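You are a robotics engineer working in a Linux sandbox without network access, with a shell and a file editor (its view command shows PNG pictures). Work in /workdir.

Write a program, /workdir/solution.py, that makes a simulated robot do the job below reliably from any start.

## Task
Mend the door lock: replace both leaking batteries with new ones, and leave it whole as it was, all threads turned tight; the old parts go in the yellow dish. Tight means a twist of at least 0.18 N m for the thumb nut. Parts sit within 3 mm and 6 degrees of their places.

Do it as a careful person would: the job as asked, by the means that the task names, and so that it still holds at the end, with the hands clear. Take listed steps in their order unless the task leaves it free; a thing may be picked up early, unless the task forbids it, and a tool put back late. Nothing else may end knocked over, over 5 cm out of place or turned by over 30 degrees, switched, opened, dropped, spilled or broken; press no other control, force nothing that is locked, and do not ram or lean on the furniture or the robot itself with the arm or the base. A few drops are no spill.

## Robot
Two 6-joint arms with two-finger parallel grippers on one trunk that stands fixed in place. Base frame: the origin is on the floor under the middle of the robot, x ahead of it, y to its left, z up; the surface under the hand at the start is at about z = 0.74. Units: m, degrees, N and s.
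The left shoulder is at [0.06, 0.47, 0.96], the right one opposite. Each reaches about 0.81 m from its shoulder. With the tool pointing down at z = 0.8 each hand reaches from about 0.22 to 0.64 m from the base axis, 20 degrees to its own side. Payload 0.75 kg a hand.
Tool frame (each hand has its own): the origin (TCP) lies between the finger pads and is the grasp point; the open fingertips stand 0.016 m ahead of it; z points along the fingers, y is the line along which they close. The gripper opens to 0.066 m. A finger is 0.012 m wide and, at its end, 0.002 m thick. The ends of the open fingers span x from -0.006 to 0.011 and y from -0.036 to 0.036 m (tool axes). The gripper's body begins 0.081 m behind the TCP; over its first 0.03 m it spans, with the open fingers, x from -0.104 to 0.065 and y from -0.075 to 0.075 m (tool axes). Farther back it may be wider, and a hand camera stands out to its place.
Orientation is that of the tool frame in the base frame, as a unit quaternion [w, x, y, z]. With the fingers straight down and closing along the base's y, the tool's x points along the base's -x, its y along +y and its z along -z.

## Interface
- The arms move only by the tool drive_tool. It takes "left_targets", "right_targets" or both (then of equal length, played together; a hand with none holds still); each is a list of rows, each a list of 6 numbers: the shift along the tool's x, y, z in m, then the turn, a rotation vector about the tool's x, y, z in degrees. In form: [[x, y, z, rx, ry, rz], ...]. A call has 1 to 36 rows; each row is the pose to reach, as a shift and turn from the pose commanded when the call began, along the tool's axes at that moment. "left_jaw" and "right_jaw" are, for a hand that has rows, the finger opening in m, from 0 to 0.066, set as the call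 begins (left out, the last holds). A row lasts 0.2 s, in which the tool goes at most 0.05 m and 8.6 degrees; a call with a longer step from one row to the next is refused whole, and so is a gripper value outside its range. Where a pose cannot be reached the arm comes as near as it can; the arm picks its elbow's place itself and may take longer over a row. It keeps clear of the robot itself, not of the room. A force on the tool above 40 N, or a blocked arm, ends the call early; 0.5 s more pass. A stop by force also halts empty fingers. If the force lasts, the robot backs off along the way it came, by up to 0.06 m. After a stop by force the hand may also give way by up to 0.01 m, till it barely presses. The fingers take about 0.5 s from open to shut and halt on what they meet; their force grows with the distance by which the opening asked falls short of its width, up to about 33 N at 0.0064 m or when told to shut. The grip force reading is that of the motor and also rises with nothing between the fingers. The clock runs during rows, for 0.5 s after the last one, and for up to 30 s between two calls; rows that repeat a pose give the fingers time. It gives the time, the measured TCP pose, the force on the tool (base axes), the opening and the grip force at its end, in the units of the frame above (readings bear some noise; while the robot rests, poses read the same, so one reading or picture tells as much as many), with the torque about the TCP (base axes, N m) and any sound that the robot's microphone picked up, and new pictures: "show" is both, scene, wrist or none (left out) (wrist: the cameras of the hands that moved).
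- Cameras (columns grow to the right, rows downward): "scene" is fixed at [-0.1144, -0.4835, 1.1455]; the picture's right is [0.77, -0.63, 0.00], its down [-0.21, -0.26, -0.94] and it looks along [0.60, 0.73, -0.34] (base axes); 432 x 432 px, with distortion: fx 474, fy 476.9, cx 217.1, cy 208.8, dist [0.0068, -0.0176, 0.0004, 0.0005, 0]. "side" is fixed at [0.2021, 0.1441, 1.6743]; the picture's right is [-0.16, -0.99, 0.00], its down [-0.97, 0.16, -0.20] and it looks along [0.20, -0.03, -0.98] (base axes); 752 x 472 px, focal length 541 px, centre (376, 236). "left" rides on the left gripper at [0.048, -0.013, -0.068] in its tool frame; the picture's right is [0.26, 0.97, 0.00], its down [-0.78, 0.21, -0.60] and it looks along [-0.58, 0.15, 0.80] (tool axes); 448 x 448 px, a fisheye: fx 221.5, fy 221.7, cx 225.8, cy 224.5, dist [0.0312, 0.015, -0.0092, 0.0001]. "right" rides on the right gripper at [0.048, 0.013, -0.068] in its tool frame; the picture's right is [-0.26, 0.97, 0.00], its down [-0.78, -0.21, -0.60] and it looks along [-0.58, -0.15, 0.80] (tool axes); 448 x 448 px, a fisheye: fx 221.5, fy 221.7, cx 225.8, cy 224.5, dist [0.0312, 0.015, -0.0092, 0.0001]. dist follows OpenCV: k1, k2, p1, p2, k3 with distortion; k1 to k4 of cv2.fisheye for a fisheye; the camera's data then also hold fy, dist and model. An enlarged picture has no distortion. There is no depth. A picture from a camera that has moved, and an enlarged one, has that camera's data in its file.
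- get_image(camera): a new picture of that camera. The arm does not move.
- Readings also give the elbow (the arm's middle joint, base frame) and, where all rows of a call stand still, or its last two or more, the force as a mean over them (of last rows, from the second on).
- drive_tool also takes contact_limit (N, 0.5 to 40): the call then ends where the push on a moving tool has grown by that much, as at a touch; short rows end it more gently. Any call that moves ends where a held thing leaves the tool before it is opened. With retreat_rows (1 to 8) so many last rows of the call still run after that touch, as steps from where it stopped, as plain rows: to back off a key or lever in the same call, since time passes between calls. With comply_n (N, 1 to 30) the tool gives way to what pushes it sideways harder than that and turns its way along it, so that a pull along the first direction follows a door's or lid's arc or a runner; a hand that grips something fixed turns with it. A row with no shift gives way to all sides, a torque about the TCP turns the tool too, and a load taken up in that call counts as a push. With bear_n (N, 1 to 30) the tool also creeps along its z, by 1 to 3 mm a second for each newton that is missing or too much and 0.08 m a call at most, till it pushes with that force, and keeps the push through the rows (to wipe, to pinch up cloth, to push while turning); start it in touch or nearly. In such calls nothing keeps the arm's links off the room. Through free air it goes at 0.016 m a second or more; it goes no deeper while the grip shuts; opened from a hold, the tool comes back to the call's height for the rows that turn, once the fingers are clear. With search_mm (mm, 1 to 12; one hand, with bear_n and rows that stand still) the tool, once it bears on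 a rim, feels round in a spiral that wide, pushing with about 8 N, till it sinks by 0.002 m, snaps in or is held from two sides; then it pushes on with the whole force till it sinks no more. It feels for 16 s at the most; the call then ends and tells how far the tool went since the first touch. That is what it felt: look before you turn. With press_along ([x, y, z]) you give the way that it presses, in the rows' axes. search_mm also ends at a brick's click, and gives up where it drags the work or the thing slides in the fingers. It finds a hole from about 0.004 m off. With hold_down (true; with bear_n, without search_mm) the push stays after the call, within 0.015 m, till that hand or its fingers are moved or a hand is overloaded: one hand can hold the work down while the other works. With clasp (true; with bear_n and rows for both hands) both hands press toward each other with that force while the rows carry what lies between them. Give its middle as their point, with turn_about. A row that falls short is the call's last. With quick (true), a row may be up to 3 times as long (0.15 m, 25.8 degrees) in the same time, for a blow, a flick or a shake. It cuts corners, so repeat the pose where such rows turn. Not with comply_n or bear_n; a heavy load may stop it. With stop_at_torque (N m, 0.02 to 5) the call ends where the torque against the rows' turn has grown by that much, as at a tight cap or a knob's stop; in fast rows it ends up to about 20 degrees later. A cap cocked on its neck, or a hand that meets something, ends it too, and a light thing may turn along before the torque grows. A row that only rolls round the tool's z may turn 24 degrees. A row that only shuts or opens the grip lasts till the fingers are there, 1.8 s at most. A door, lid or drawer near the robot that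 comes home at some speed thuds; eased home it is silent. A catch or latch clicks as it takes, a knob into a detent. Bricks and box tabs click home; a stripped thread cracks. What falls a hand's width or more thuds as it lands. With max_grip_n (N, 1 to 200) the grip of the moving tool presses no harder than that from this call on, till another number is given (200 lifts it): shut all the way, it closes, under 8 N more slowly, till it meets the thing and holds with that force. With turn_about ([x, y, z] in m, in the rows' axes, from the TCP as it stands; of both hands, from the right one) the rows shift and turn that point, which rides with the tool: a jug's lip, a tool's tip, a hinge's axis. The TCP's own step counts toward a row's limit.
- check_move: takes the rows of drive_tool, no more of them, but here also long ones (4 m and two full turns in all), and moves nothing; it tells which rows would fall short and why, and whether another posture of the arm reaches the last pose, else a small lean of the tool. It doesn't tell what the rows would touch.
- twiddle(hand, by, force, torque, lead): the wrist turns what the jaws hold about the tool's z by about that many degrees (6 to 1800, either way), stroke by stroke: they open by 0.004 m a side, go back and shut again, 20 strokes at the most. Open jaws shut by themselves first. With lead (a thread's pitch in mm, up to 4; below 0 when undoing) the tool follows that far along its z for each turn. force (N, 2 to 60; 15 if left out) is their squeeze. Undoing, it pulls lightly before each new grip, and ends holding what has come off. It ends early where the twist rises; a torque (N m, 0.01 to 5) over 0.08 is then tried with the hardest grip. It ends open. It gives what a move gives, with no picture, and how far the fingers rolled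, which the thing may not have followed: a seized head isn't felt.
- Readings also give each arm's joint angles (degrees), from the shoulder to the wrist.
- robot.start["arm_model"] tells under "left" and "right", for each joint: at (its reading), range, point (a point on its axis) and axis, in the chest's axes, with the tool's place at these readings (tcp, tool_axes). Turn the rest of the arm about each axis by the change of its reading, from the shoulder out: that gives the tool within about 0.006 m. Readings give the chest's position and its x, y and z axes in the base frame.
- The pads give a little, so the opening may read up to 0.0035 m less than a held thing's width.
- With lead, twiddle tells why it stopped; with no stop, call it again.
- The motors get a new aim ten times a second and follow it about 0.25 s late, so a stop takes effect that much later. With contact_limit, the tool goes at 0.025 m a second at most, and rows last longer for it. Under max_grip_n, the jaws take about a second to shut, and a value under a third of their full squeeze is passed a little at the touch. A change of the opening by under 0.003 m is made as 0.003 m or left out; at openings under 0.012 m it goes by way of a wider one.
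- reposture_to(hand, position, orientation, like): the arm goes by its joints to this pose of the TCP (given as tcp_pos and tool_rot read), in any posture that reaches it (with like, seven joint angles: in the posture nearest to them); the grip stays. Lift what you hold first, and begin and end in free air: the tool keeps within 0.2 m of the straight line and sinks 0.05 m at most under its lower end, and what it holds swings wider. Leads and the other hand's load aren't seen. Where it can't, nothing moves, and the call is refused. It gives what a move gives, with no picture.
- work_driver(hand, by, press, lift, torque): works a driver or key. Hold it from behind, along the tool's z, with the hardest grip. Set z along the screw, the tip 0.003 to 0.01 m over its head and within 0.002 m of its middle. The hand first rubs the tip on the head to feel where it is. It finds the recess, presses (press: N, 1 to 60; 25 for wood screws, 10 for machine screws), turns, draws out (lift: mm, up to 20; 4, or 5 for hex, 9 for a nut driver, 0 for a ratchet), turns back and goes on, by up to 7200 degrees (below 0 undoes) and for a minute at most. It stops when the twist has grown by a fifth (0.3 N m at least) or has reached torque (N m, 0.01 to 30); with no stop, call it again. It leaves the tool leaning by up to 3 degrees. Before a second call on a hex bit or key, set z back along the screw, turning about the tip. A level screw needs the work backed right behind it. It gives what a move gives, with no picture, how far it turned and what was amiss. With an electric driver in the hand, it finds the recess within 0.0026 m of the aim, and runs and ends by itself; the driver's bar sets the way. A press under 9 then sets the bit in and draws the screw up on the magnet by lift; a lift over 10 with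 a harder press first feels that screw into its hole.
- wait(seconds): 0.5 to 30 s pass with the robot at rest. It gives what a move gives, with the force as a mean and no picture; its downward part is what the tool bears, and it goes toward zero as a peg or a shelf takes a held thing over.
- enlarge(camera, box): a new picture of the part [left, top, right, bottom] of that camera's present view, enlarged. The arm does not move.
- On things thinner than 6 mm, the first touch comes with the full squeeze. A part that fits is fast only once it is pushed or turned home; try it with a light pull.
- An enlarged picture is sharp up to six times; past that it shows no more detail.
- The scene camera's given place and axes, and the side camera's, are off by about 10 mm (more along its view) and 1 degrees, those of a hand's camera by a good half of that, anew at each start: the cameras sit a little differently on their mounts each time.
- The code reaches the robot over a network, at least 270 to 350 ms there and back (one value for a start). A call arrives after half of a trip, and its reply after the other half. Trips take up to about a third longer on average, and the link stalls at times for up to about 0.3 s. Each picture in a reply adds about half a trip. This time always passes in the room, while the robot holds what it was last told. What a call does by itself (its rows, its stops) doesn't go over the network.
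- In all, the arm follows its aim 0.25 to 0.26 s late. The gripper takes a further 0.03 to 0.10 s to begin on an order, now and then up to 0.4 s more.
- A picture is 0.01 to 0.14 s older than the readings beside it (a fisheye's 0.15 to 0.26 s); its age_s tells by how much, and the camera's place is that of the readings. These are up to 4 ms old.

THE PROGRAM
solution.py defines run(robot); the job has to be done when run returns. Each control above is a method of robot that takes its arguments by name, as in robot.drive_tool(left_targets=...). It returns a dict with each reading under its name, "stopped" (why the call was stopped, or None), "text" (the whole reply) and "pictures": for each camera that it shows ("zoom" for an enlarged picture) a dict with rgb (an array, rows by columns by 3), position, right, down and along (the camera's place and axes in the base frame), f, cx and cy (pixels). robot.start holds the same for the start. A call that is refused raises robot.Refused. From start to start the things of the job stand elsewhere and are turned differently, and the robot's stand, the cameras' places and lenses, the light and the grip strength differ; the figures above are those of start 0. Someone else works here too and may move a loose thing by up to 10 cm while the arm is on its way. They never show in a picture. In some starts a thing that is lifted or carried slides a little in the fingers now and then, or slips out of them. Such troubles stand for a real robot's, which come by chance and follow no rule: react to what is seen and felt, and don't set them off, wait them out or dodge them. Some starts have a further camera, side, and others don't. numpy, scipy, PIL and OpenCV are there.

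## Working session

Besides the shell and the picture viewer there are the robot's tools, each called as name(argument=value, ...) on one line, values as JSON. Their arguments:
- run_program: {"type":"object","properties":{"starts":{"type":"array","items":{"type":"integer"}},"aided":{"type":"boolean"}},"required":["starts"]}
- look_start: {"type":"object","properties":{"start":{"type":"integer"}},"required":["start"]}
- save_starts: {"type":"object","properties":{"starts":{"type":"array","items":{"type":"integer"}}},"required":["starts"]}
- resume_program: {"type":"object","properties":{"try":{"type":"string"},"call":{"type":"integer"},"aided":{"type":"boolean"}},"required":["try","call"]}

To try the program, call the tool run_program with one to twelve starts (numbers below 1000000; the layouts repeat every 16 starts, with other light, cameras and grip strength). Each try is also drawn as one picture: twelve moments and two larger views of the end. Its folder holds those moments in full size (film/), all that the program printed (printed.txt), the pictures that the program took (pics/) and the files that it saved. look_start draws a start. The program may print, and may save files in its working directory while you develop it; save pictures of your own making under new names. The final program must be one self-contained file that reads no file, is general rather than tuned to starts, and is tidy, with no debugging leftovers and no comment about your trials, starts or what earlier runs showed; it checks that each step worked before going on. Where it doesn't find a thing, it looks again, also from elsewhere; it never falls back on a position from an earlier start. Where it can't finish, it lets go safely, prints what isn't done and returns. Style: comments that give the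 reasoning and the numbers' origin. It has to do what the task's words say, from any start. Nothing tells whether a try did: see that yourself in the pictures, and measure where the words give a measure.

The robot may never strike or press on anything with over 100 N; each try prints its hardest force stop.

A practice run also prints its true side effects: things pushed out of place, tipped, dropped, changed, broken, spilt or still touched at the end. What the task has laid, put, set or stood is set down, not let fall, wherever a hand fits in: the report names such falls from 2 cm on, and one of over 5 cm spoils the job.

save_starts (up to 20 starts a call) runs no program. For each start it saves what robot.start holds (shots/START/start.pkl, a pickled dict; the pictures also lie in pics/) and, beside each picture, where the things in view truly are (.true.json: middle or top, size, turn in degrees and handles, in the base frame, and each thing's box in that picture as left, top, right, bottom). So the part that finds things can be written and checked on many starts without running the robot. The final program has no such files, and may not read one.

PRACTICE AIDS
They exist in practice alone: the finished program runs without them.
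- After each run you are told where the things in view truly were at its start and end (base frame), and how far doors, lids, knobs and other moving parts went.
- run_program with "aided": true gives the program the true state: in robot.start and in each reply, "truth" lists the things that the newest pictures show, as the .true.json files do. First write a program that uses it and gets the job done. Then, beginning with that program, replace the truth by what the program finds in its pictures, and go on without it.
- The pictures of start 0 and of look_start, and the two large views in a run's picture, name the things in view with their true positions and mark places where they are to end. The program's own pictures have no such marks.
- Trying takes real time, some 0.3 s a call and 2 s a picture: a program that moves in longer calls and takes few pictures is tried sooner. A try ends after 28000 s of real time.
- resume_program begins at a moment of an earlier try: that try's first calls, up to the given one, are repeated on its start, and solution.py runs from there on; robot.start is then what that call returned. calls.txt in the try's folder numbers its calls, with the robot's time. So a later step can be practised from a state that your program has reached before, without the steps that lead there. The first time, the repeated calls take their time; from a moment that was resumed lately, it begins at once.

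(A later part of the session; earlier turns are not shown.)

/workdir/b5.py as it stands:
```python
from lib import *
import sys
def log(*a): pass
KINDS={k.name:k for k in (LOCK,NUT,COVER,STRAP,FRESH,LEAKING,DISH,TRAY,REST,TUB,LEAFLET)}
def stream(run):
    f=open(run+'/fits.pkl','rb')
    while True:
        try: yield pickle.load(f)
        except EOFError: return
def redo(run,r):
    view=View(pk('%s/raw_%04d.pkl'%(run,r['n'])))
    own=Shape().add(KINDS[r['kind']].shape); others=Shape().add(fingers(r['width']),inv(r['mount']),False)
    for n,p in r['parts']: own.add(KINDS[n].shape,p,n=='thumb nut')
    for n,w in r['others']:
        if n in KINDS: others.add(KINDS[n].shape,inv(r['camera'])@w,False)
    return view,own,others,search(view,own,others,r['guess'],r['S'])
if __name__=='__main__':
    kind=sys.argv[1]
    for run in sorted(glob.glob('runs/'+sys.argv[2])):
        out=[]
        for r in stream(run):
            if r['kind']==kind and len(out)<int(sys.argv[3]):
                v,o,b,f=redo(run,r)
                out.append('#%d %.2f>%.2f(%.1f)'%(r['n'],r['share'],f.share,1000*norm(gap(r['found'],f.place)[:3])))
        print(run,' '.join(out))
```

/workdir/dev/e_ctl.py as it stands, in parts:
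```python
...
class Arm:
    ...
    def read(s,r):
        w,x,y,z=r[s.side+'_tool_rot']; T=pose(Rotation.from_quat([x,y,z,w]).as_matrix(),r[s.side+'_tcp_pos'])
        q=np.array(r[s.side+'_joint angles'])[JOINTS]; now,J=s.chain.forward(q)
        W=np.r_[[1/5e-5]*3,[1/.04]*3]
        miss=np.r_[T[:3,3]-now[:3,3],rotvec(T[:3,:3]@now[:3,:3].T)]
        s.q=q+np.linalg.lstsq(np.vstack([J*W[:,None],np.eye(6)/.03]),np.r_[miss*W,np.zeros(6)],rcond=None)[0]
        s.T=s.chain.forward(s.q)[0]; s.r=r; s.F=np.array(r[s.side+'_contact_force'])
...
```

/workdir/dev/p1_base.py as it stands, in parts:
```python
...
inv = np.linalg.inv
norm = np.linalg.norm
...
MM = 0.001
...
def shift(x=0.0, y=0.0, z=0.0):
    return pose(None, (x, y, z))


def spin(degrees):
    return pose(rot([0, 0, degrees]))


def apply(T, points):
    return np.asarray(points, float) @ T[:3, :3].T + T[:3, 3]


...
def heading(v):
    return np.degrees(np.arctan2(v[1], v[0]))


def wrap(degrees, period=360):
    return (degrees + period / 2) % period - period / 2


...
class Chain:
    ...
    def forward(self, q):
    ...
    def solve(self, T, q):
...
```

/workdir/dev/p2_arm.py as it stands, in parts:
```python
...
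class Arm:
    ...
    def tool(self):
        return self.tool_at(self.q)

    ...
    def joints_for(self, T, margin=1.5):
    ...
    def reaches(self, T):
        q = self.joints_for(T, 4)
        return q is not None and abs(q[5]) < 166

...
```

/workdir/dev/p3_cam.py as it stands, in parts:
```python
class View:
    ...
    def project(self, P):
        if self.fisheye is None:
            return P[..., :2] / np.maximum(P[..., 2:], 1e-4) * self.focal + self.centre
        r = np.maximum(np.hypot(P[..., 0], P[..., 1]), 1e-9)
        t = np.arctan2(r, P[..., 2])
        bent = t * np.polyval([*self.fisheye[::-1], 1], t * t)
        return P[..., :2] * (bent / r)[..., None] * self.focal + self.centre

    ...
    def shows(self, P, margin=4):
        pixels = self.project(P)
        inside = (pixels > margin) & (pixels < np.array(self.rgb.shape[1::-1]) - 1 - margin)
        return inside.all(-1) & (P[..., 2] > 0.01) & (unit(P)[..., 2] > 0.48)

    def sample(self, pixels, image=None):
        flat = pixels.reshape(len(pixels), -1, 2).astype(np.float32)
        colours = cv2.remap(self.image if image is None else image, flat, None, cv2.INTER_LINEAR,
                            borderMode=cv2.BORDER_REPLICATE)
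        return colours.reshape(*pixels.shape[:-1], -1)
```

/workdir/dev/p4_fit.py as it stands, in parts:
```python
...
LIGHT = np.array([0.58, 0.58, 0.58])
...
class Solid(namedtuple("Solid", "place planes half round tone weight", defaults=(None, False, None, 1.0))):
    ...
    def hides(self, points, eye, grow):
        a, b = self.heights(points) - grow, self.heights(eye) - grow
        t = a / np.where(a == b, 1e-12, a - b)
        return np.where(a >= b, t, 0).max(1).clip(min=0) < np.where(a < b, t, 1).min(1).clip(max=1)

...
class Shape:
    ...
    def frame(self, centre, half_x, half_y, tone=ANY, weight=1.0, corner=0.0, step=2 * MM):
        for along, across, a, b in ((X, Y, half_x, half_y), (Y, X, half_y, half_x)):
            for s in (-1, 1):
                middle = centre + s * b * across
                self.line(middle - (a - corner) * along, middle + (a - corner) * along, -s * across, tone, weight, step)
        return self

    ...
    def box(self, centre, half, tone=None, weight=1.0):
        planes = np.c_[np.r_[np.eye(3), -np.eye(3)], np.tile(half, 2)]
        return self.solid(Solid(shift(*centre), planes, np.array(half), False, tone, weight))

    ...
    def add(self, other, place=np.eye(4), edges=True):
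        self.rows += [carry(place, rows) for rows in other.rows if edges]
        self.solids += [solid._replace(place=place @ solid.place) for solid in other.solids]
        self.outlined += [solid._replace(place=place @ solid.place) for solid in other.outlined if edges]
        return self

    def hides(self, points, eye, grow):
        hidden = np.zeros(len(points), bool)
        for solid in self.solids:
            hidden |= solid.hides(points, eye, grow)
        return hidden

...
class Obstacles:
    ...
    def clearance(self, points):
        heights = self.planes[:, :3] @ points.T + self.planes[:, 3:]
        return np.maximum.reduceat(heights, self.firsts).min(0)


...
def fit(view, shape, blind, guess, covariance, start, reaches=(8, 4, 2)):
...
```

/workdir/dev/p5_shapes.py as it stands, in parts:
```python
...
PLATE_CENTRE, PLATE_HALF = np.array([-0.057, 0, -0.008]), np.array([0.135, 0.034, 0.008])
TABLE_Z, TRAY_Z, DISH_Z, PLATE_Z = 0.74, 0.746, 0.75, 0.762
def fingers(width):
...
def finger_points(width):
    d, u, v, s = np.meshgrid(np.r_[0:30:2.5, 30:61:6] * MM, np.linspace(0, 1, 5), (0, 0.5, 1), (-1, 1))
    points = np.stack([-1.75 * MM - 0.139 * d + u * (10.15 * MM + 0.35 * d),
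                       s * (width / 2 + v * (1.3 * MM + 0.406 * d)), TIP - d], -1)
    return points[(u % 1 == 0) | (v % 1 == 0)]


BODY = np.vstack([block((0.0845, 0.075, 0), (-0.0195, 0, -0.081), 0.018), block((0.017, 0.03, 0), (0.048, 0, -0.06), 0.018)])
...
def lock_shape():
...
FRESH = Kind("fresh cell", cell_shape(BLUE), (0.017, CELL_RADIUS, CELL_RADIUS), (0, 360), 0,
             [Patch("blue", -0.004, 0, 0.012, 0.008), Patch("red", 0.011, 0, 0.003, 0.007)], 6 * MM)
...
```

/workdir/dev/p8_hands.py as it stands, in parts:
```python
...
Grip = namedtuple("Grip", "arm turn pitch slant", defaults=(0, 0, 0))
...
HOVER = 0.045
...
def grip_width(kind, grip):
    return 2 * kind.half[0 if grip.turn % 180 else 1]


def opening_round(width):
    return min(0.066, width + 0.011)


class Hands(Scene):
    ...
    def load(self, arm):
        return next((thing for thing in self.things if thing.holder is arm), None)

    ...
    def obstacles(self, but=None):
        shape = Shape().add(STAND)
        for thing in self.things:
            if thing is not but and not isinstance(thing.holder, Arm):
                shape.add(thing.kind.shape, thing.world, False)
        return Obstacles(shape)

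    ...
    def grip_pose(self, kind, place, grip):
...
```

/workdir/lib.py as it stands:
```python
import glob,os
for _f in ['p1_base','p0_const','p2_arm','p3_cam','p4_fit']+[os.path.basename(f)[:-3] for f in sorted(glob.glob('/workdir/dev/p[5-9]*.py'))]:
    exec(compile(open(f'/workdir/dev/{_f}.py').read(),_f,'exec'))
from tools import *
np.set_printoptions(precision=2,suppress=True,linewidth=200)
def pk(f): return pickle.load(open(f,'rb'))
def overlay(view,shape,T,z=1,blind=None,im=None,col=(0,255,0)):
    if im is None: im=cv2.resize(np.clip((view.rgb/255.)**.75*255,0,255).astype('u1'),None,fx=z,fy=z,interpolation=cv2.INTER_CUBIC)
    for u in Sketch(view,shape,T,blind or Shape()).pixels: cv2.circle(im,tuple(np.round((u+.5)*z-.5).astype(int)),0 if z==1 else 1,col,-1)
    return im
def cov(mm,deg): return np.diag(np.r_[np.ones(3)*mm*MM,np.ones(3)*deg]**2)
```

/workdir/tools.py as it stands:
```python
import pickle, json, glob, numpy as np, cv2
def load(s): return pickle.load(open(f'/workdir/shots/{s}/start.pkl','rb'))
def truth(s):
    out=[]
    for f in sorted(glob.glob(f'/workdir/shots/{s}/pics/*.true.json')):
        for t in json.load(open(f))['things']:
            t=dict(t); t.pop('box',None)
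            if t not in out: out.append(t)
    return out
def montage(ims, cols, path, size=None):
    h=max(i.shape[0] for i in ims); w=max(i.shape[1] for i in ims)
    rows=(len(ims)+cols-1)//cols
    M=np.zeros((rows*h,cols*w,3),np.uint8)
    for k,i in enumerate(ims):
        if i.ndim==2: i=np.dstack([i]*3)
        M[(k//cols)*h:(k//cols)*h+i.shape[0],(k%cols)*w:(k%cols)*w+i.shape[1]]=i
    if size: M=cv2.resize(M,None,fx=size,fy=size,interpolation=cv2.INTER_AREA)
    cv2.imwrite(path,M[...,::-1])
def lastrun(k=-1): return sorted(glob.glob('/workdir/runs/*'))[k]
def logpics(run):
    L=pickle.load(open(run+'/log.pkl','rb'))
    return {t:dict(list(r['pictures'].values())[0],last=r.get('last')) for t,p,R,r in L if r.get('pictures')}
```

View /workdir/m.png

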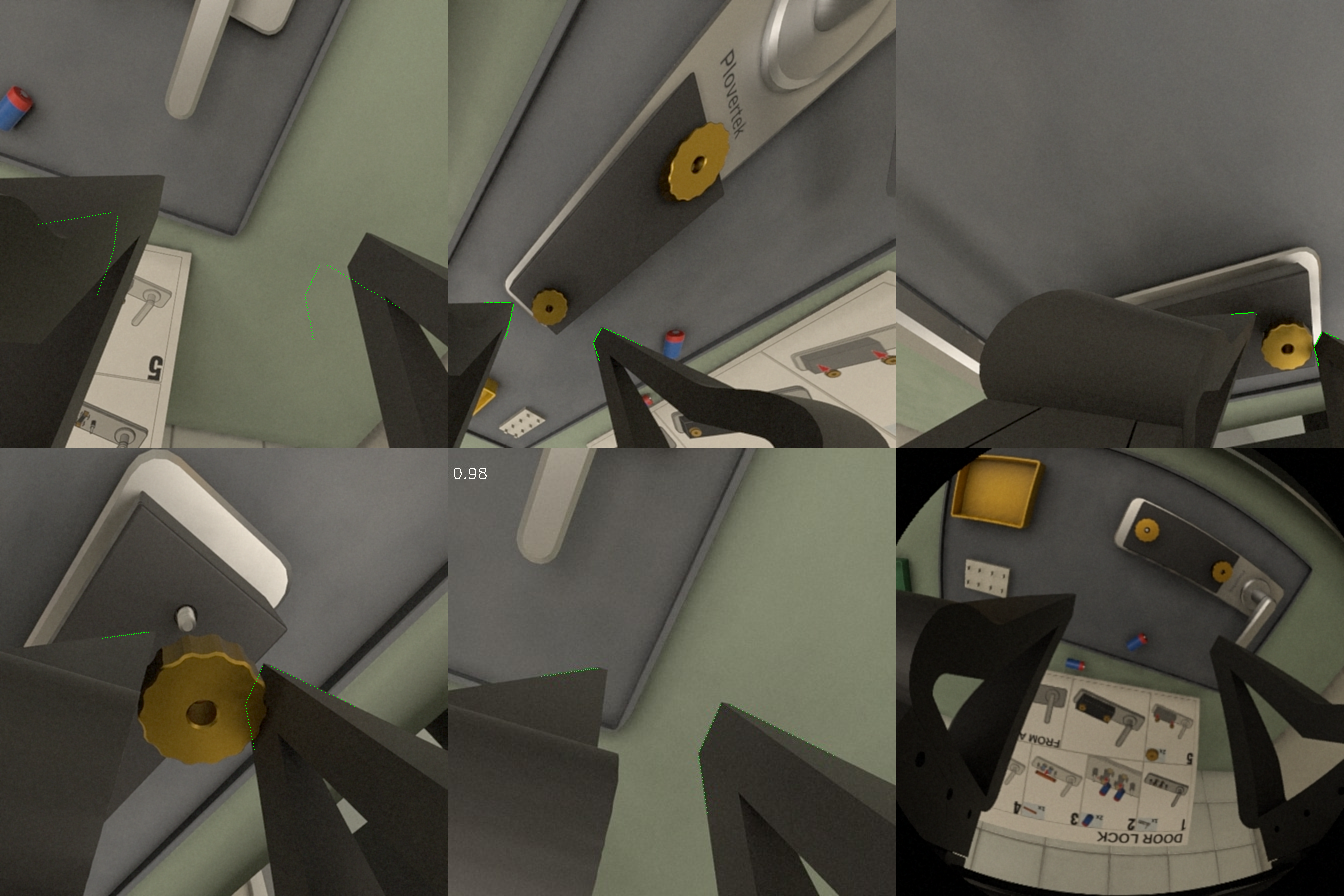

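```bash
cd /workdir; python3 - <<'E'
from b5 import *
ims=[]
for run,n in (('027_start14',97),('027_start14',75),('027_start10',458),('027_start10',418),('027_start20',183),('027_start13',318)):
    for r in stream('runs/'+run):
        if r['n']>=n and r['kind']=='lock' and r['share']>.5:
            v=View(pk('runs/%s/raw_%04d.pkl'%(run,r['n'])))
            s=Shape().frame(-0.057*X,0.135,0.034,LIGHT,.7,.012,3*MM).box(PLATE_CENTRE,PLATE_HALF)
            im=overlay(v,s,r['found'])
            s=Shape().frame(-0.057*X-0.016*Z,0.135,0.034,LIGHT,.7,.012,3*MM).box(PLATE_CENTRE,PLATE_HALF)
            ims.append(overlay(v,s,r['found'],im=im,col=(255,0,0))); break
montage(ims,3,'m.png')
E
for r in runs/027_start{10,11,15,20,24} runs/023_start{2,3,5,6,7,8}; do awk '/STEP/{s=$4} /STEP [0-5] /{s=""} s!="" && /see .* lock /{l=$0} s!="" && /  over #/ && l!="" {sub(/.*share/,"",l); sub(/chi [0-9]* moved/,"",l); sub(/\] \[.*/,"]",l); printf "%s%s;", substr(s,1,2), l; l=""}' $r/log.txt | tr -s ' '; echo; done
```

```text
fr 0.93 n 485 [ 1.4 -2.1 0.2];fr 0.91 n 399 [0.1 0.1 0.3];fr 0.86 n 492 [ 0.7 -6.4 1.1];fr 0.85 n 379 [-0.4 -0.6 0.1];st 0.69 n 148 [-0.1 -2.5 -0.2];st 0.73 n 148 [ 0.1 0.2 -0.4];co 0.76 n 81 [-0.9 -2.2 -0.5];th 0.70 n 49 [ 1.7 -1.5 -0.3];th 0.76 n 49 [ 0.6 -0.9 -0.1];th 0.74 n 44 [-0.2 -0.2 -0. ];
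fr 0.91 n 482 [-2.4 -3.3 -1. ];fr 0.92 n 402 [-0.1 -0.1 -0.1];fr 0.84 n 470 [-0.8 -1.7 -1.6];fr 0.83 n 346 [-0.1 -0.5 -0.5];st 0.77 n 136 [0.1 0.7 0.6];st 0.85 n 119 [-0.3 -0.3 0.1];co 0.91 n 73 [-0.9 -0.3 0.1];th 0.89 n 125 [0.2 0.1 0.4];th 0.90 n 123 [0.4 0. 0.4];th 0.98 n 99 [-0.1 -0.2 0.2];th 0.97 n 96 [-0.5 0.2 -0.1];
fr 0.84 n 502 [ 1.6 -2.9 -0. ];fr 0.88 n 387 [ 0.1 -0.3 0.1];fr 0.85 n 447 [-0.2 -0.6 -0.2];fr 0.84 n 349 [ 0.5 -0.2 0.3];st 0.70 n 146 [ 0.4 -0. 0.8];st 0.70 n 144 [-0.1 -0.1 0.3];co 0.84 n 86 [-0.1 0.5 0.8];th 0.85 n 128 [ 2.7 0.2 -0.6];th 0.87 n 127 [ 0. 0.1 -0.3];th 0.92 n 105 [ 0.7 -0.1 0.9];th 0.94 n 103 [-0.2 -0.4 0.3];
fr 0.88 n 501 [ 0.6 -4.7 -0.4];fr 0.91 n 401 [ 0. -0.1 -0.1];fr 0.84 n 473 [ 1.7 -2.3 -0.1];fr 0.82 n 366 [-0. -0. 0.];st 0.76 n 154 [-0.2 -2.4 -0.3];st 0.73 n 129 [ 0.2 0.5 -0. ];co 0.75 n 55 [-0.2 -1.5 -0.6];th 0.99 n 35 [ 1.2 -0.1 -0.1];th 0.99 n 33 [ 0.1 -0.2 0. ];th 0.96 n 26 [-0.6 -2.1 -0.6];th 0.97 n 25 [ 0.1 -0.1 -0. ];
fr 0.93 n 474 [ 0.8 -2.8 0. ];fr 0.91 n 426 [-0.1 -0.1 -0.1];fr 0.91 n 451 [ 0.9 -1.8 -1. ];fr 0.87 n 376 [-0.1 -0. -0.1];st 0.72 n 150 [-0. 0.6 0.2];st 0.73 n 155 [-0.3 0. -0. ];co 0.91 n 88 [-0.4 2.1 1.4];th 0.89 n 128 [ 0.9 -0.5 -0.1];th 0.90 n 127 [ 0. -0.1 0.1];th 0.94 n 103 [-1.4 -0. -0.2];th 0.95 n 101 [-0.2 0.2 0.2];
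fr 0.90 n 455 [ 2. -0.5 0.2];fr 0.89 n 395 [-0. -0.2 -0.2];fr 0.83 n 451 [ 0.1 -1. -0.8];fr 0.87 n 342 [-0.4 0.4 -0.4];st 0.75 n 139 [-0.7 -0.6 0. ];st 0.84 n 120 [-0.1 -0.1 0. ];co 0.93 n 79 [-1.3 -0.7 0. ];th 0.89 n 127 [ 0.8 -1.2 -1.2];th 0.91 n 126 [ 0.2 -0.2 -0.1];th 0.88 n 127 [ 0.2 0.5 -0.1];th 0.87 n 126 [ 0. 0.2 -0.4];th 0.95 n 102 [-0.8 -1.5 -0.1];th 0.96 n 100 [-0.5 -0.1 0.1];
fr 0.92 n 468 [ 0.7 -0.1 -1.9];fr 0.89 n 392 [-0.2 0. -0.7];fr 0.85 n 458 [ 0.5 -1. -0.1];fr 0.87 n 340 [ 0.1 -0.1 -0.1];st 0.76 n 137 [-2.2 -1.5 -0.1];st 0.75 n 137 [ 0.1 0. -0.2];co 0.82 n 77 [ 0.7 -0.7 -0.1];th 0.93 n 79 [ 2.4 -0.5 -0.8];th 0.90 n 79 [ 0.2 0. -0.2];th 0.98 n 83 [-0.1 -1.3 0.2];th 0.97 n 79 [-0.1 -0.1 0.2];
fr 0.89 n 504 [ 0.2 -2. -0.4];fr 0.89 n 408 [ 0. -0.1 0.2];fr 0.86 n 470 [-0.4 -1.2 -0.4];fr 0.85 n 359 [ 0.2 -0.1 0.3];st 0.71 n 155 [-0. -0.5 -0. ];st 0.71 n 154 [ 0.1 -0.4 0.2];co 0.85 n 81 [-0.8 0.6 0.4];th 0.91 n 127 [ 1. 0.6 -0.6];th 0.90 n 126 [ 0.3 0.2 -0.1];th 0.94 n 106 [ 0.5 -0.7 0.3];th 0.95 n 100 [ 0.1 -0.3 0.2];
fr 0.85 n 476 [ 1.4 -0.4 0.9];fr 0.91 n 352 [ 0.2 -0.5 -0.1];fr 0.88 n 451 [ 1.7 -0.4 1.9];fr 0.86 n 342 [ 0.4 -0.3 -0.4];st 0.79 n 139 [0.4 0.5 0.1];st 0.83 n 136 [-0. 0.2 0. ];co 0.81 n 61 [-1.9 -0.5 -0.3];th 0.90 n 127 [ 1.3 -0.3 -0.6];th 0.89 n 123 [-0. 0.1 -0.1];th 0.97 n 100 [-0.7 -2. 0.1];th 0.97 n 99 [-0.2 -0.4 0.3];
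fr 0.90 n 448 [-1.8 -1.2 -0.9];fr 0.92 n 340 [ 0.5 -0.3 -0.3];fr 0.92 n 417 [ 0.1 -1.5 -1.3];fr 0.85 n 334 [-0.2 -0.1 -0.1];st 0.77 n 156 [-0.4 -1.3 0.1];st 0.88 n 124 [0.4 0.7 0.1];co 0.89 n 84 [-1.1 -0.9 -0.3];th 0.88 n 110 [ 2. -0.5 -1.1];th 0.88 n 102 [ 0.1 -0.1 0.4];th 0.98 n 102 [ 0.4 -0.7 0.6];th 0.98 n 97 [-0.1 -0.2 0.2];
fr 0.92 n 451 [ 1.4 -4.2 0. ];fr 0.91 n 393 [-0.4 -0. 0. ];fr 0.91 n 450 [ 0.2 -1.8 -0.8];fr 0.84 n 375 [-0.2 -0.1 -0.3];st 0.69 n 144 [-1. -1. -0.5];st 0.69 n 142 [0.2 0.3 0. ];co 0.82 n 73 [-1. 0.5 0.6];th 0.89 n 127 [-0.3 -0.4 -0.3];th 0.92 n 127 [ 0.4 -0. -0.3];th 0.95 n 101 [-0.7 -0.2 -0.2];th 0.95 n 100 [-0.1 0. 0.2];
```

View /workdir/m.png

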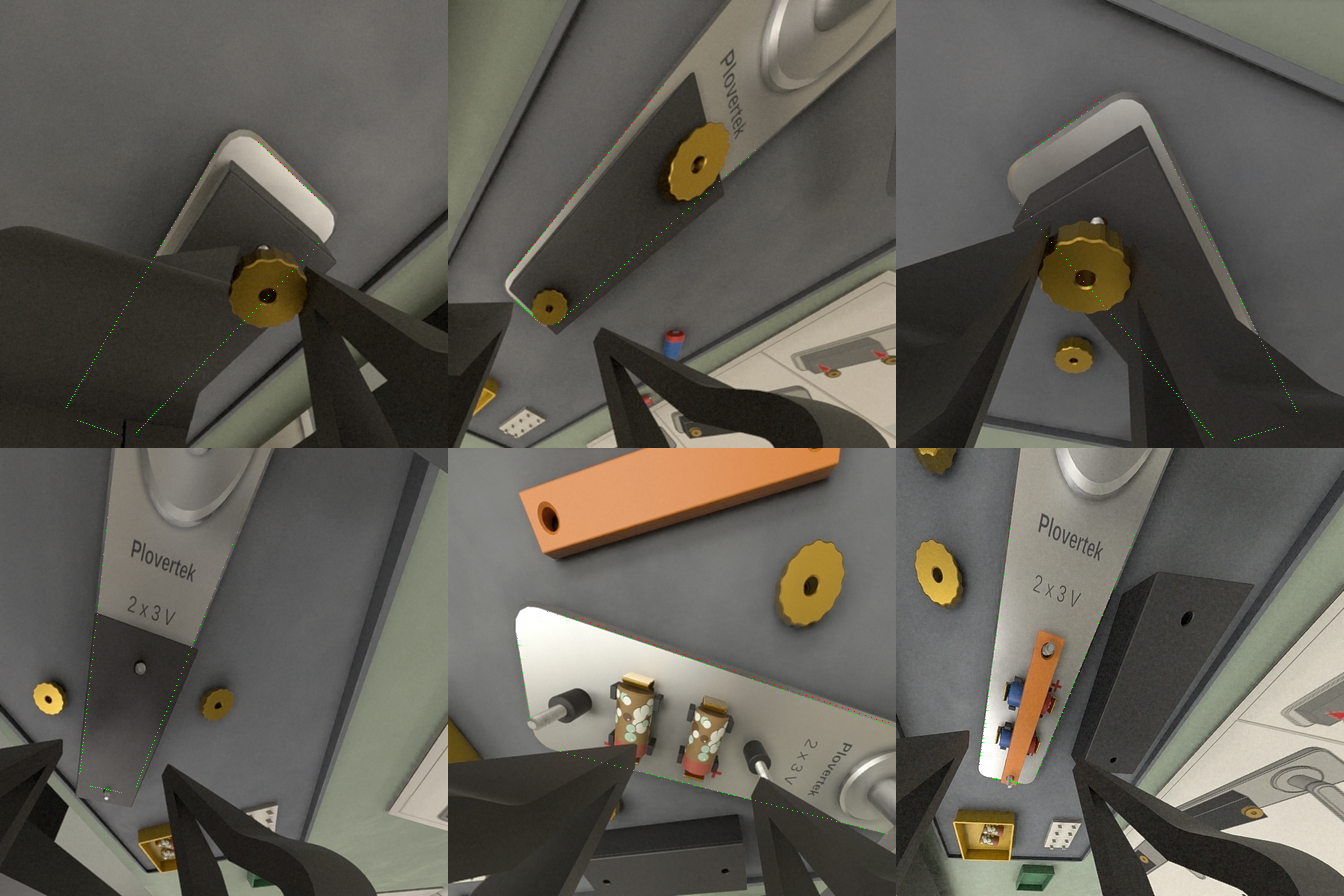

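```bash
cd /workdir; cat > c1.py <<'E'
from b5 import *
import random
# profile of brightness across the plate's long sides and end, rectified to the plane z=0, against the view's slope
noplate=lock_shape(); noplate.rows=[r for r in noplate.rows if not (len(r) and abs(r[0,12]-0.7)<1e-6)]
out=[]
for run in sorted(glob.glob('runs/027_*')+glob.glob('runs/023_*')):
    for r in stream(run):
        if r['kind']=='lock' and r['share']>.8 and not any(n in('cover','strap') for n,_ in r['parts']) and np.sqrt(r['S'][0,0])<0.004:
            if not os.path.exists('%s/raw_%04d.pkl'%(run,r['n'])): continue
            view=View(pk('%s/raw_%04d.pkl'%(run,r['n'])))
            if view.fisheye is not None: continue
            own=Shape().add(noplate); others=Shape().add(fingers(r['width']),inv(r['mount']),False)
            for n,p in r['parts']: own.add(KINDS[n].shape,p,False)
            for n,w in r['others']:
                if n in KINDS: others.add(KINDS[n].shape,inv(r['camera'])@w,False)
            f=fit(view,own,others,r['found'],r['S'],r['found'],(3,2))
            if f.share<.75 or f.count<150: continue
            T=f.place; eye=inv(T)[:3,3]
            for mid,outw,along in (((0,0.034,0),Y,X),((0,-0.034,0),-Y,X),((0.078,0,0),X,Y)):
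                d=np.arange(-10,8.01,.25)*MM; t=np.linspace(-.015,.015,15)
                pts=np.array(mid)+d[:,None,None]*outw+t[:,None]*along
                P=apply(T,pts)
                flat=P.reshape(-1,3)
                if not view.shows(flat).all() or others.hides(flat,np.zeros(3),2*MM).any() or own.hides(pts.reshape(-1,3)+1e-3*Z,eye,0.5*MM).mean()>.1: continue
                prof=(view.sample(view.project(P))@LIGHT).mean(1)
                out.append(((eye-mid)@outw/eye[2],prof,outw[0]))
pickle.dump(out,open('c1.pkl','wb'))
E
python3 c1.py; python3 - <<'E'
from lib import *
out=pk('c1.pkl'); ims=[]
for end in (0,1):
    o=sorted([x for x in out if x[2]==end],key=first); print(len(o),[round(x[0],2) for x in o][::max(1,len(o)//12)])
    im=np.zeros((600,73*8,3),'u1')
    for s,p,_ in o:
        y=int((s+1)*300); p=(p-p.min())/np.ptp(p)*255
        if 0<=y<597: im[y:y+3]=np.repeat(p,8)[None,:,None]
    im[:,40*8+4]=(0,255,0); im[300,:]=(255,0,0)
    for k in range(-10,8,2): im[:12,(40+4*k)*8+4]=(0,255,255)
    ims.append(im)
montage(ims,2,'m.png')
E
```

```text
170 [np.float64(-0.71), np.float64(-0.58), np.float64(-0.54), np.float64(0.04), np.float64(0.06), np.float64(0.08), np.float64(0.09), np.float64(0.1), np.float64(0.11), np.float64(0.13), np.float64(0.14), np.float64(0.17), np.float64(0.4)]
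80 [np.float64(-0.88), np.float64(-0.8), np.float64(-0.7), np.float64(-0.67), np.float64(-0.66), np.float64(-0.63), np.float64(-0.61), np.float64(-0.56), np.float64(-0.49), np.float64(-0.47), np.float64(-0.38), np.float64(-0.37), np.float64(-0.35), np.float64(-0.31)]
```

View /workdir/m.png

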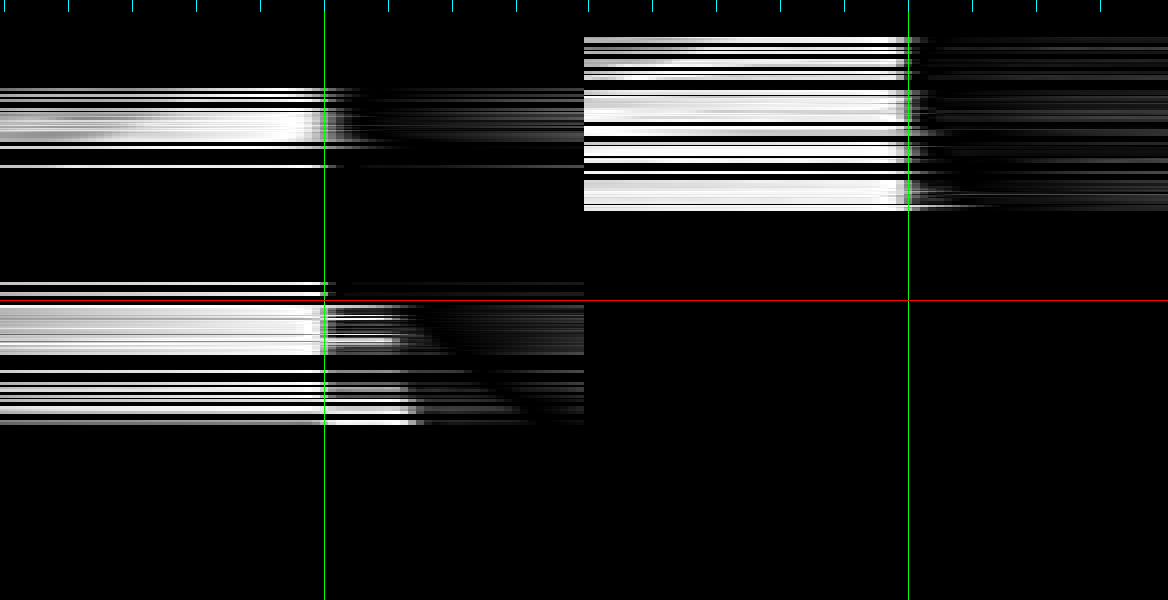

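```bash
cd /workdir; for s in 15 24; do grep -B4 -A2 wiggled runs/027_start$s/log.txt | cut -c1-150; done; for k in thumb cover strap fresh; do echo $k; for r in runs/027_start{10,11,13,15,20,24} runs/023_start{2,3,5,6,7,8}; do awk -v k=$k '/STEP/{s=$4} /^ +in #/{l=$0; n++} !/^ +in #/ && !/heard/ && !/wiggled/ && l!="" {if(s==k){match(l,/err \[[^]]*\]/); e=substr(l,RSTART+5,RLENGTH-6); match(l,/F \[[^]]*\]/); f=substr(l,RSTART+3,RLENGTH-4); split(e,E," "); split(f,F," "); printf "%d:%.1f,%.1f,%.1f/%.0f  ", n,E[1],E[2],E[3],F[3]} l="";n=0}' $r/log.txt; done; echo; done
```

```text
      over #408 t 881 p [376.6  132.18 828.51] err [ 0.03 -0.01  0.99] rot [-0.19 -0.45 -0.1 ] w 24.2 F [-4.6  3.9 -2.4] q6 59
  lined up #408 t 881 p [376.6  132.18 828.51] err [ 0.03 -0.01  0.99] rot [-0.19 -0.45 -0.1 ] w 24.2 F [-4.6  3.9 -2.4] q6 59
        in #409 t 885 p [377.19 131.57 823.69] err [ 0.59 -0.61  3.88] rot [-0.31 -0.31  0.01] w 24.2 F [-11.   11.7   8.6] q6 59
        in #410 t 887 p [377.39 131.66 823.39] err [ 0.79 -0.51  3.57] rot [-0.32 -0.34  0.02] w 24.2 F [-2.3  3.3 15.6] q6 59
   wiggled #411 t 894 p [377.34 133.31 819.49] err [ 0.74  1.13 -0.33] rot [ 0.09 -0.07  0.3 ] w 24.2 F [-4.5  5.4 13.4] q6 59
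    turned #412 t 899 p [376.34 133.42 818.42]  w 24.2 F [-7.2  8.1  8.9] q6 -159
      truth [('door l', [0.396, 0.244, 0.778], -81.0, 0)]
      over #394 t 887 p [389.77 140.09 826.63] err [ 0.81 -0.5  -0.08] rot [-0.11  0.25 -0.12] w 14.9 F [-1.2  1.3 -2.1] q6 -34
  lined up #395 t 890 p [389.2  140.45 827.4 ] err [ 0.24 -0.15  0.69] rot [ 0.02  0.42 -0.16] w 14.9 F [-5.9  5.6 -2.5] q6 -34
        in #396 t 893 p [389.67 139.11 822.54] err [ 0.67 -1.5  21.83] rot [-0.11 -0.25 -0.15] w 14.9 F [ 3.1 -2.3  8.5] q6 -34
        in #397 t 895 p [389.93 139.67 821.1 ] err [ 0.93 -0.94 20.38] rot [-0.37 -0.28 -0.11] w 14.9 F [ 1.  -1.6 16.1] q6 -34
   wiggled #398 t 902 p [388.62 140.82 811.7 ] err [-0.38  0.21 10.98] rot [-0.23  0.25  0.18] w 14.9 F [ 0.3 -0.7  2. ] q6 -34
        in #399 t 904 p [389.37 139.9  803.6 ] err [ 0.37 -0.71  2.88] rot [-0.2  -0.27  0.06] w 14.9 F [ 2.2 -2.   5.7] q6 -34
        in #400 t 906 p [389.7  139.74 801.09] err [ 0.69 -0.87  0.37] rot [-0.38 -0.47  0.1 ] w 14.9 F [ 0.9 -0.8 11.1] q6 -33
thumb
4:3.2,-3.4,1.9/17  1:0.2,0.2,-1.4/8  1:0.1,-0.2,-0.3/5  2:0.8,-0.5,3.6/16  1:0.9,-0.8,-1.1/11  2:1.8,0.8,1.6/15  1:0.4,0.2,0.1/5  1:0.5,1.0,-0.9/6  1:0.4,-0.2,1.2/8  1:0.1,1.3,-0.7/2  1:0.8,-0.5,0.2/4  1:1.2,1.8,-1.2/7  1:0.7,0.3,-0.7/6  2:0.9,0.2,1.6/12  1:0.5,0.6,0.2/9  1:0.0,0.9,-0.9/9  1:0.1,-0.5,0.5/7  1:0.7,1.4,-0.1/7  1:1.1,-1.6,1.4/6  1:0.3,0.0,-0.4/10  1:0.5,0.3,1.0/7  
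cover
2:-0.5,1.6,0.2/5  2:-0.7,0.2,0.4/5  2:-0.1,0.1,0.5/4  2:0.1,0.6,0.8/8  2:0.1,0.1,0.8/4  2:0.6,0.1,-2.0/8  3:0.3,0.1,-2.1/7  2:0.3,-0.9,-0.6/6  2:-0.3,0.3,-1.3/8  3:-0.1,-0.9,-0.2/8  2:-0.9,0.9,0.9/4  
strap
3:0.1,-0.1,2.0/6  3:0.1,-0.2,1.6/6  4:0.5,-0.9,-1.0/9  3:0.1,0.2,-0.5/5  4:0.8,-0.3,-1.0/12  4:0.7,-0.9,0.4/11  4:0.2,-0.8,-1.9/5  3:-0.5,-0.8,-0.4/5  3:0.5,0.1,-1.4/13  3:0.4,-0.2,-1.0/6  4:0.5,-0.9,-1.0/8  3:-0.3,0.4,1.3/3  
fresh
5:-0.2,0.3,1.4/23  5:-0.2,0.2,1.2/24  4:0.8,-0.1,1.6/15  5:1.2,0.1,2.2/18  4:-0.0,-0.5,2.2/20  5:0.8,-0.4,1.2/23  5:0.2,-0.3,1.9/24  4:0.9,-0.2,1.6/17  3:-0.6,0.3,1.5/23  3:-0.8,0.4,2.0/17  3:1.4,0.3,1.6/10  4:1.4,0.3,1.6/13  3:1.0,-0.1,1.3/11  6:-0.1,-1.2,1.4/17  4:-0.2,-0.1,1.0/18  5:-0.2,-0.2,1.0/21  4:-0.3,-0.3,1.9/19  5:-0.1,-0.4,1.7/23  3:-0.8,-0.4,1.2/21  4:1.2,0.1,1.1/20  3:1.0,-0.2,1.8/11  6:1.4,-0.7,1.2/20  3:1.1,0.2,1.3/16  4:1.4,-0.2,1.7/12  
```

```bash
cd /workdir; tail -32 runs/027_start9/log.txt | cut -c1-130 | grep -v "see #"; cat > c2.py <<'E'
from lib import *
def log(*a): print(*a)
src=open('/workdir/dev/hooks.py').read()
class Spy: pass
def restore(path):
    spy=Spy()
    class U(pickle.Unpickler):
        def persistent_load(s,p): return spy if p[0]=='spy' else globals()[p[1]]
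    spy.n, spy.start, obj = U(open(path,'rb')).load()
    return obj
if __name__=='__main__':
    job=restore('runs/027_start9/ck_7.pkl')
    cell=job.new[1]; cell.place=shift(0.613,0.023,0.748)@spin(-10)
    print(job.leaflet.place, apply(inv(job.leaflet.place),cell.centre), apply(inv(job.tray.place),cell.centre))
    ob=job.obstacles(cell)
    for arm in job.arms:
        print(arm.side, norm((cell.centre-arm.shoulder)[:2]))
        for turn in (0,180,90,270):
          for pitch in range(-60,61,10):
            for slant in range(-40,41,10):
                g=Grip(arm,turn,pitch,slant); T,sunk=job.grip_pose(FRESH,cell.place,g)
                if arm.joints_for(T) is not None:
                    b=apply(T,BODY); tips=ob.clearance(apply(T,finger_points(opening_round(grip_width(FRESH,g))))).min()
                    if sunk<0.007 and abs(pitch)+abs(slant)<=60: print(turn,pitch,slant,'sunk %.1f'%(sunk*1e3),arm.reaches(T),arm.reaches(T@shift(z=-HOVER)),'body %.0f %.0f tips %.1f'%(ob.clearance(b).min()*1e3,(b[:,2].min()-TRAY_Z)*1e3,tips*1e3),arm.joints_for(T).round())
E
python3 c2.py | head -70
```

```text
      over #252 t 558 p [371.14 312.73 831.3 ] err [ 3.64 -1.22 -0.7 ] rot [-0.09  0.26  1.31] w 15.6 F [ 2.2 -0.1 -2.9] q6 -155
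      over #256 t 563 p [367.56 313.38 805.44] err [ 0.58 -0.59 -0.48] rot [0.21 0.02 0.15] w 15.6 F [-2.4  2.4 -2.5] q6 -156
  lined up #261 t 573 p [367.02 313.84 806.3 ] err [ 0.05 -0.13  0.38] rot [ 0.65  0.15 -0.41] w 15.6 F [ 2.7 -1.  -1.3] q6 -156
        in #262 t 575 p [366.01 314.13 797.9 ] err [-1.07  0.16 13.98] rot [ 0.16  0.09 -0.11] w 15.6 F [ 4.9 -1.6  5.6] q6 -156
        in #263 t 578 p [367.86 313.63 791.07] err [ 0.78 -0.34  7.15] rot [-0.05 -0.19  0.05] w 15.6 F [-2.9  1.4  8.2] q6 -156
   #264 drive_tool: None ['heard: snap']
        in #264 t 580 p [368.08 313.71 785.  ] err [ 1.   -0.26  1.08] rot [-0.09 -0.3   0.06] w 15.6 F [ 1.7 -0.3 14.1] q6 -156
      SEATED fresh cell 0.87 [ 0.31 -0.23  1.14] [-0.01  0.81  0.24]
CHECKPOINT 7 call 269
STEP 7 install fresh cell
   cheapest inf []
TROUBLE the fresh cell lies where no hand can take it
   thing thumb nut [291.85 274.04 752.87] -91 tilt 0.2
   thing thumb nut [304.17 360.35 753.13] -92 tilt 0.1
   thing cover [464.75 298.65 763.09] -96 tilt 0.2
   thing strap [266.01 398.49 750.5 ] -96 tilt 0.1
   thing leaking cell [291.17  33.33 759.21] -7 tilt 0.4
   thing leaking cell [289.1    1.66 759.75] -6 tilt 0.5
   thing tray [365.68 214.12 746.18] 85 tilt 0.2
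   thing leaflet [638.13  59.61 740.  ] -99 tilt 0.0
   thing lock [370.03 294.42 762.18] -93 tilt 0.3
   thing yellow dish [286.51  27.   757.43] 84 tilt 0.0
   thing fresh cell [371.05 313.39 773.19] -3 tilt 0.3
   thing fresh cell [615.06  24.01 750.29] -101 tilt 2.0
   thing cell rest [421.53  18.29 755.09] 85 tilt 0.0
   thing tub [ 473.94 -259.27  749.91] 91 tilt 0.0
   offsets [-0.82  0.58 -0.96  1.34  0.76 -0.95]
   offsets [-0.05 -0.04  0.12 -1.68  0.24 -2.11]
[[-0.16  0.99  0.    0.64]
 [-0.99 -0.16  0.    0.06]
 [ 0.    0.    1.    0.74]
 [ 0.    0.    0.    1.  ]] [ 0.04 -0.02  0.01] [-0.17 -0.26  0.  ]
left 0.7111609170926084
0 -50 -10 sunk 3.3 True True body 4 -3 tips 15.3 [ 46.  65.  54. -58.  23.  86.]
0 -40 -20 sunk 6.1 True True body 10 9 tips 15.6 [ 41.  63.  53. -18.  20.  52.]
0 -40 -10 sunk 2.9 False True body 14 13 tips 14.1 [ 44.  68.  44. -27.  32.  55.]
180 30 -20 sunk 5.1 False True body 5 4 tips 13.8 [  40.   67.   42.    0.   35. -146.]
180 40 -20 sunk 5.9 True True body 1 -19 tips 15.3 [  42.   63.   55.  -20.   19. -126.]
180 40 -10 sunk 2.7 False True body 3 -8 tips 13.9 [  44.   67.   46.  -29.   31. -123.]
180 50 -10 sunk 3.0 True True body -3 -32 tips 15.0 [ 46.  65.  55. -61.  23. -91.]
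right 0.7410653479957081
```

View /workdir/runs/027_start9/film.png

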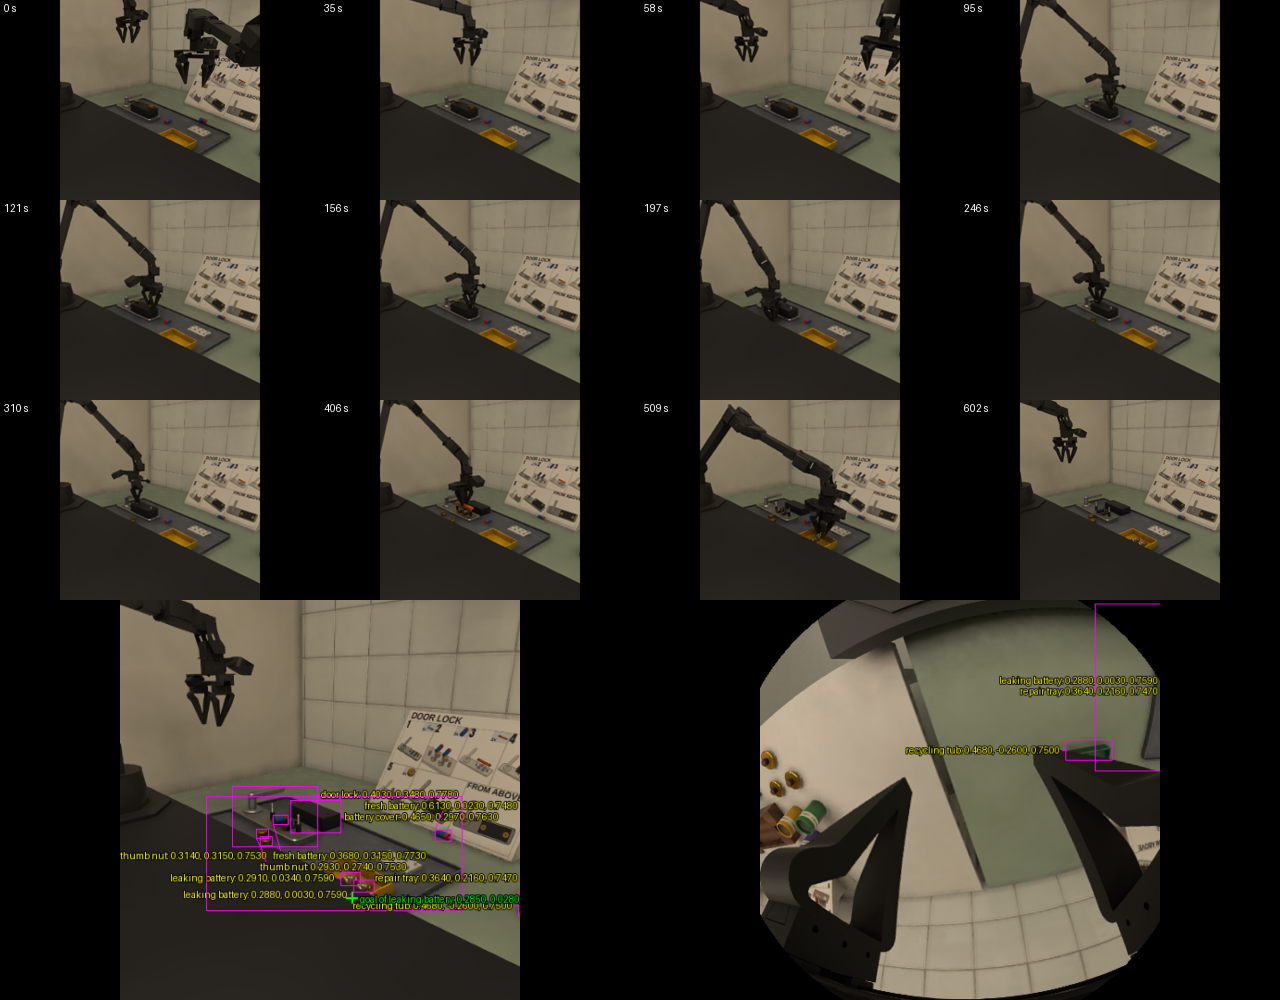

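```bash
cd /workdir; sed -i 's/@spin(-10)/@spin(-101)/; s/range(-60,61,10)/range(-60,61,5)/; s/if sunk<0.007 and abs(pitch)+abs(slant)<=60/if sunk<0.009 and not (slant and turn%180)/' c2.py; python3 c2.py | head -70; python3 - <<'E'
from c2 import *
job=restore('runs/027_start9/ck_7.pkl'); a=job.arms[0]; print(a.chain.limits.T, a.chain.points, a.chain.tool[:3,3])
E
```

```text
[[-0.16  0.99  0.    0.64]
 [-0.99 -0.16  0.    0.06]
 [ 0.    0.    1.    0.74]
 [ 0.    0.    0.    1.  ]] [ 0.04 -0.02  0.01] [-0.17 -0.26  0.  ]
left 0.7111609170926084
0 -35 30 sunk 8.6 False True body 23 4 tips 13.0 [  33.   67.   46.   40.   35. -105.]
0 -30 30 sunk 8.1 False True body 21 12 tips 13.0 [ 35.  67.  45.  29.  34. -95.]
0 -25 30 sunk 7.5 False True body 22 19 tips 13.0 [ 37.  67.  43.  18.  35. -84.]
0 -20 30 sunk 7.0 False True body 23 26 tips 13.0 [ 38.  68.  40.   8.  37. -73.]
0 -10 40 sunk 8.8 True True body 14 21 tips 18.1 [ 43.  65.  49. -24.  28. -46.]
0 -5 40 sunk 8.3 False True body 19 25 tips 18.1 [ 45.  68.  43. -29.  35. -40.]
180 5 40 sunk 8.3 False True body 16 22 tips 18.1 [ 44.  66.  45. -30.  34. 140.]
180 10 40 sunk 8.8 True True body 13 15 tips 18.1 [ 43.  64.  50. -23.  27. 134.]
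180 20 30 sunk 6.9 False True body 22 12 tips 13.0 [ 38.  68.  41.   8.  36. 105.]
180 25 30 sunk 7.4 False True body 21 3 tips 13.0 [36. 67. 44. 19. 34. 95.]
180 30 30 sunk 7.9 False True body 15 -8 tips 13.0 [34. 67. 45. 30. 34. 84.]
180 35 30 sunk 8.5 False True body 4 -18 tips 13.0 [33. 68. 45. 41. 35. 74.]
right 0.7410653479957081
[[-175. -104.    2. -175. -105. -175.]
 [ 175.   70.  178.  175.  126.  175.]] [[0.06 0.47 0.91]
 [0.06 0.47 0.96]
 [0.1  0.46 1.26]
 [0.3  0.44 1.28]
 [0.4  0.42 1.29]
 [0.39 0.42 1.18]] [0.39 0.42 1.09]
```

```bash
cd /workdir; python3 - <<'E'
from c2 import *
job=restore('runs/027_start9/ck_7.pkl'); arm=job.arms[0]
place=shift(0.615,0.024,0.7485)@spin(-101)
for turn in (90,270):
  for pitch in range(-60,61,10):
    T,sunk=job.grip_pose(FRESH,place,Grip(arm,turn,pitch,0))
    reach = T[:3, 3] - arm.shoulder
    seed = np.array([-heading(reach), 25, 85, 0, 65, 0])
    seed[5] = -wrap(heading((inv(arm.chain.forward(seed)[0]) @ T)[:2, 0]))
    q=arm.chain.solve(T,seed)
    if T[0,2]>0.3: print(turn,pitch,T[:3,2],'%.1f'%(sunk*1e3),q,apply(T,BODY)[:,2].min())
E
```

```text
90 -60 [ 0.85 -0.17 -0.5 ] 0.0 [ 47.39  69.34  51.58 -82.07  31.24 100.95] 0.7299796300461218
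90 -50 [ 0.75 -0.15 -0.64] 0.0 [ 46.12  69.91  43.97 -52.77  33.59  71.93] 0.746153586093305
90 -40 [ 0.63 -0.12 -0.77] 0.0 [ 44.68  75.68  26.92 -29.42  46.47  48.24] 0.7623988367397003
90 -30 [ 0.49 -0.1  -0.87] 0.0 None 0.7782217782649108
90 -20 [ 0.34 -0.07 -0.94] 0.0 None 0.7931416385974872
270 20 [ 0.34 -0.07 -0.94] 0.0 None 0.7973474691270059
270 30 [ 0.49 -0.1  -0.87] 0.0 None 0.7737083117443839
270 40 [ 0.63 -0.12 -0.77] 0.0 [  44.96   73.84   31.53  -31.07   44.16 -129.39] 0.74930321256543
270 50 [ 0.75 -0.15 -0.64] 0.0 [  46.38   69.57   45.76  -54.82   32.9  -105.55] 0.7248737081791207
270 60 [ 0.85 -0.17 -0.5 ] 0.0 [ 47.6   69.56  52.38 -83.85  31.31 -76.89] 0.7011620767143082
```

```bash
cd /workdir; python3 - <<'E'
from b5 import *
ims=[]
for run in sorted(glob.glob('runs/027_*'))+['runs/023_start7']:
    held=False
    step9=[int(l.split()[-1]) for l in open(run+'/log.txt') if l.startswith('CHECKPOINT 9 ')]
    if not step9: continue
    for r in stream(run):
        if r['n']>step9[0] and r['kind']=='lock':
            print(run,r['n'],(r['mount']@r['guess'])[:3,3]*1000,r['mount'][:3,3]*1000)
            ims.append(cv2.imread(run+'/see_%04d_lock.jpg'%r['n'])[...,::-1]); break
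montage(ims[:6],3,'m.png')
E
```

```text
runs/027_start10 405 [ 2.35 67.47 87.95] [ 52.64  -7.94 -66.6 ]
runs/027_start11 408 [ 2.79 66.41 88.45] [ 45.74  -8.54 -67.81]
runs/027_start13 331 [ 1.12 64.04 88.26] [ 44.82 -15.71 -63.42]
runs/027_start15 373 [-0.02 64.29 87.1 ] [ 50.64 -12.15 -82.43]
runs/027_start20 406 [ 2.77 66.   88.42] [ 45.05 -11.05 -64.4 ]
runs/027_start24 417 [-0.08 65.49 86.96] [ 55.47 -12.56 -78.61]
runs/023_start7 384 [  6.89 -62.46  90.16] [ 45.08 -10.79 -68.74]
```

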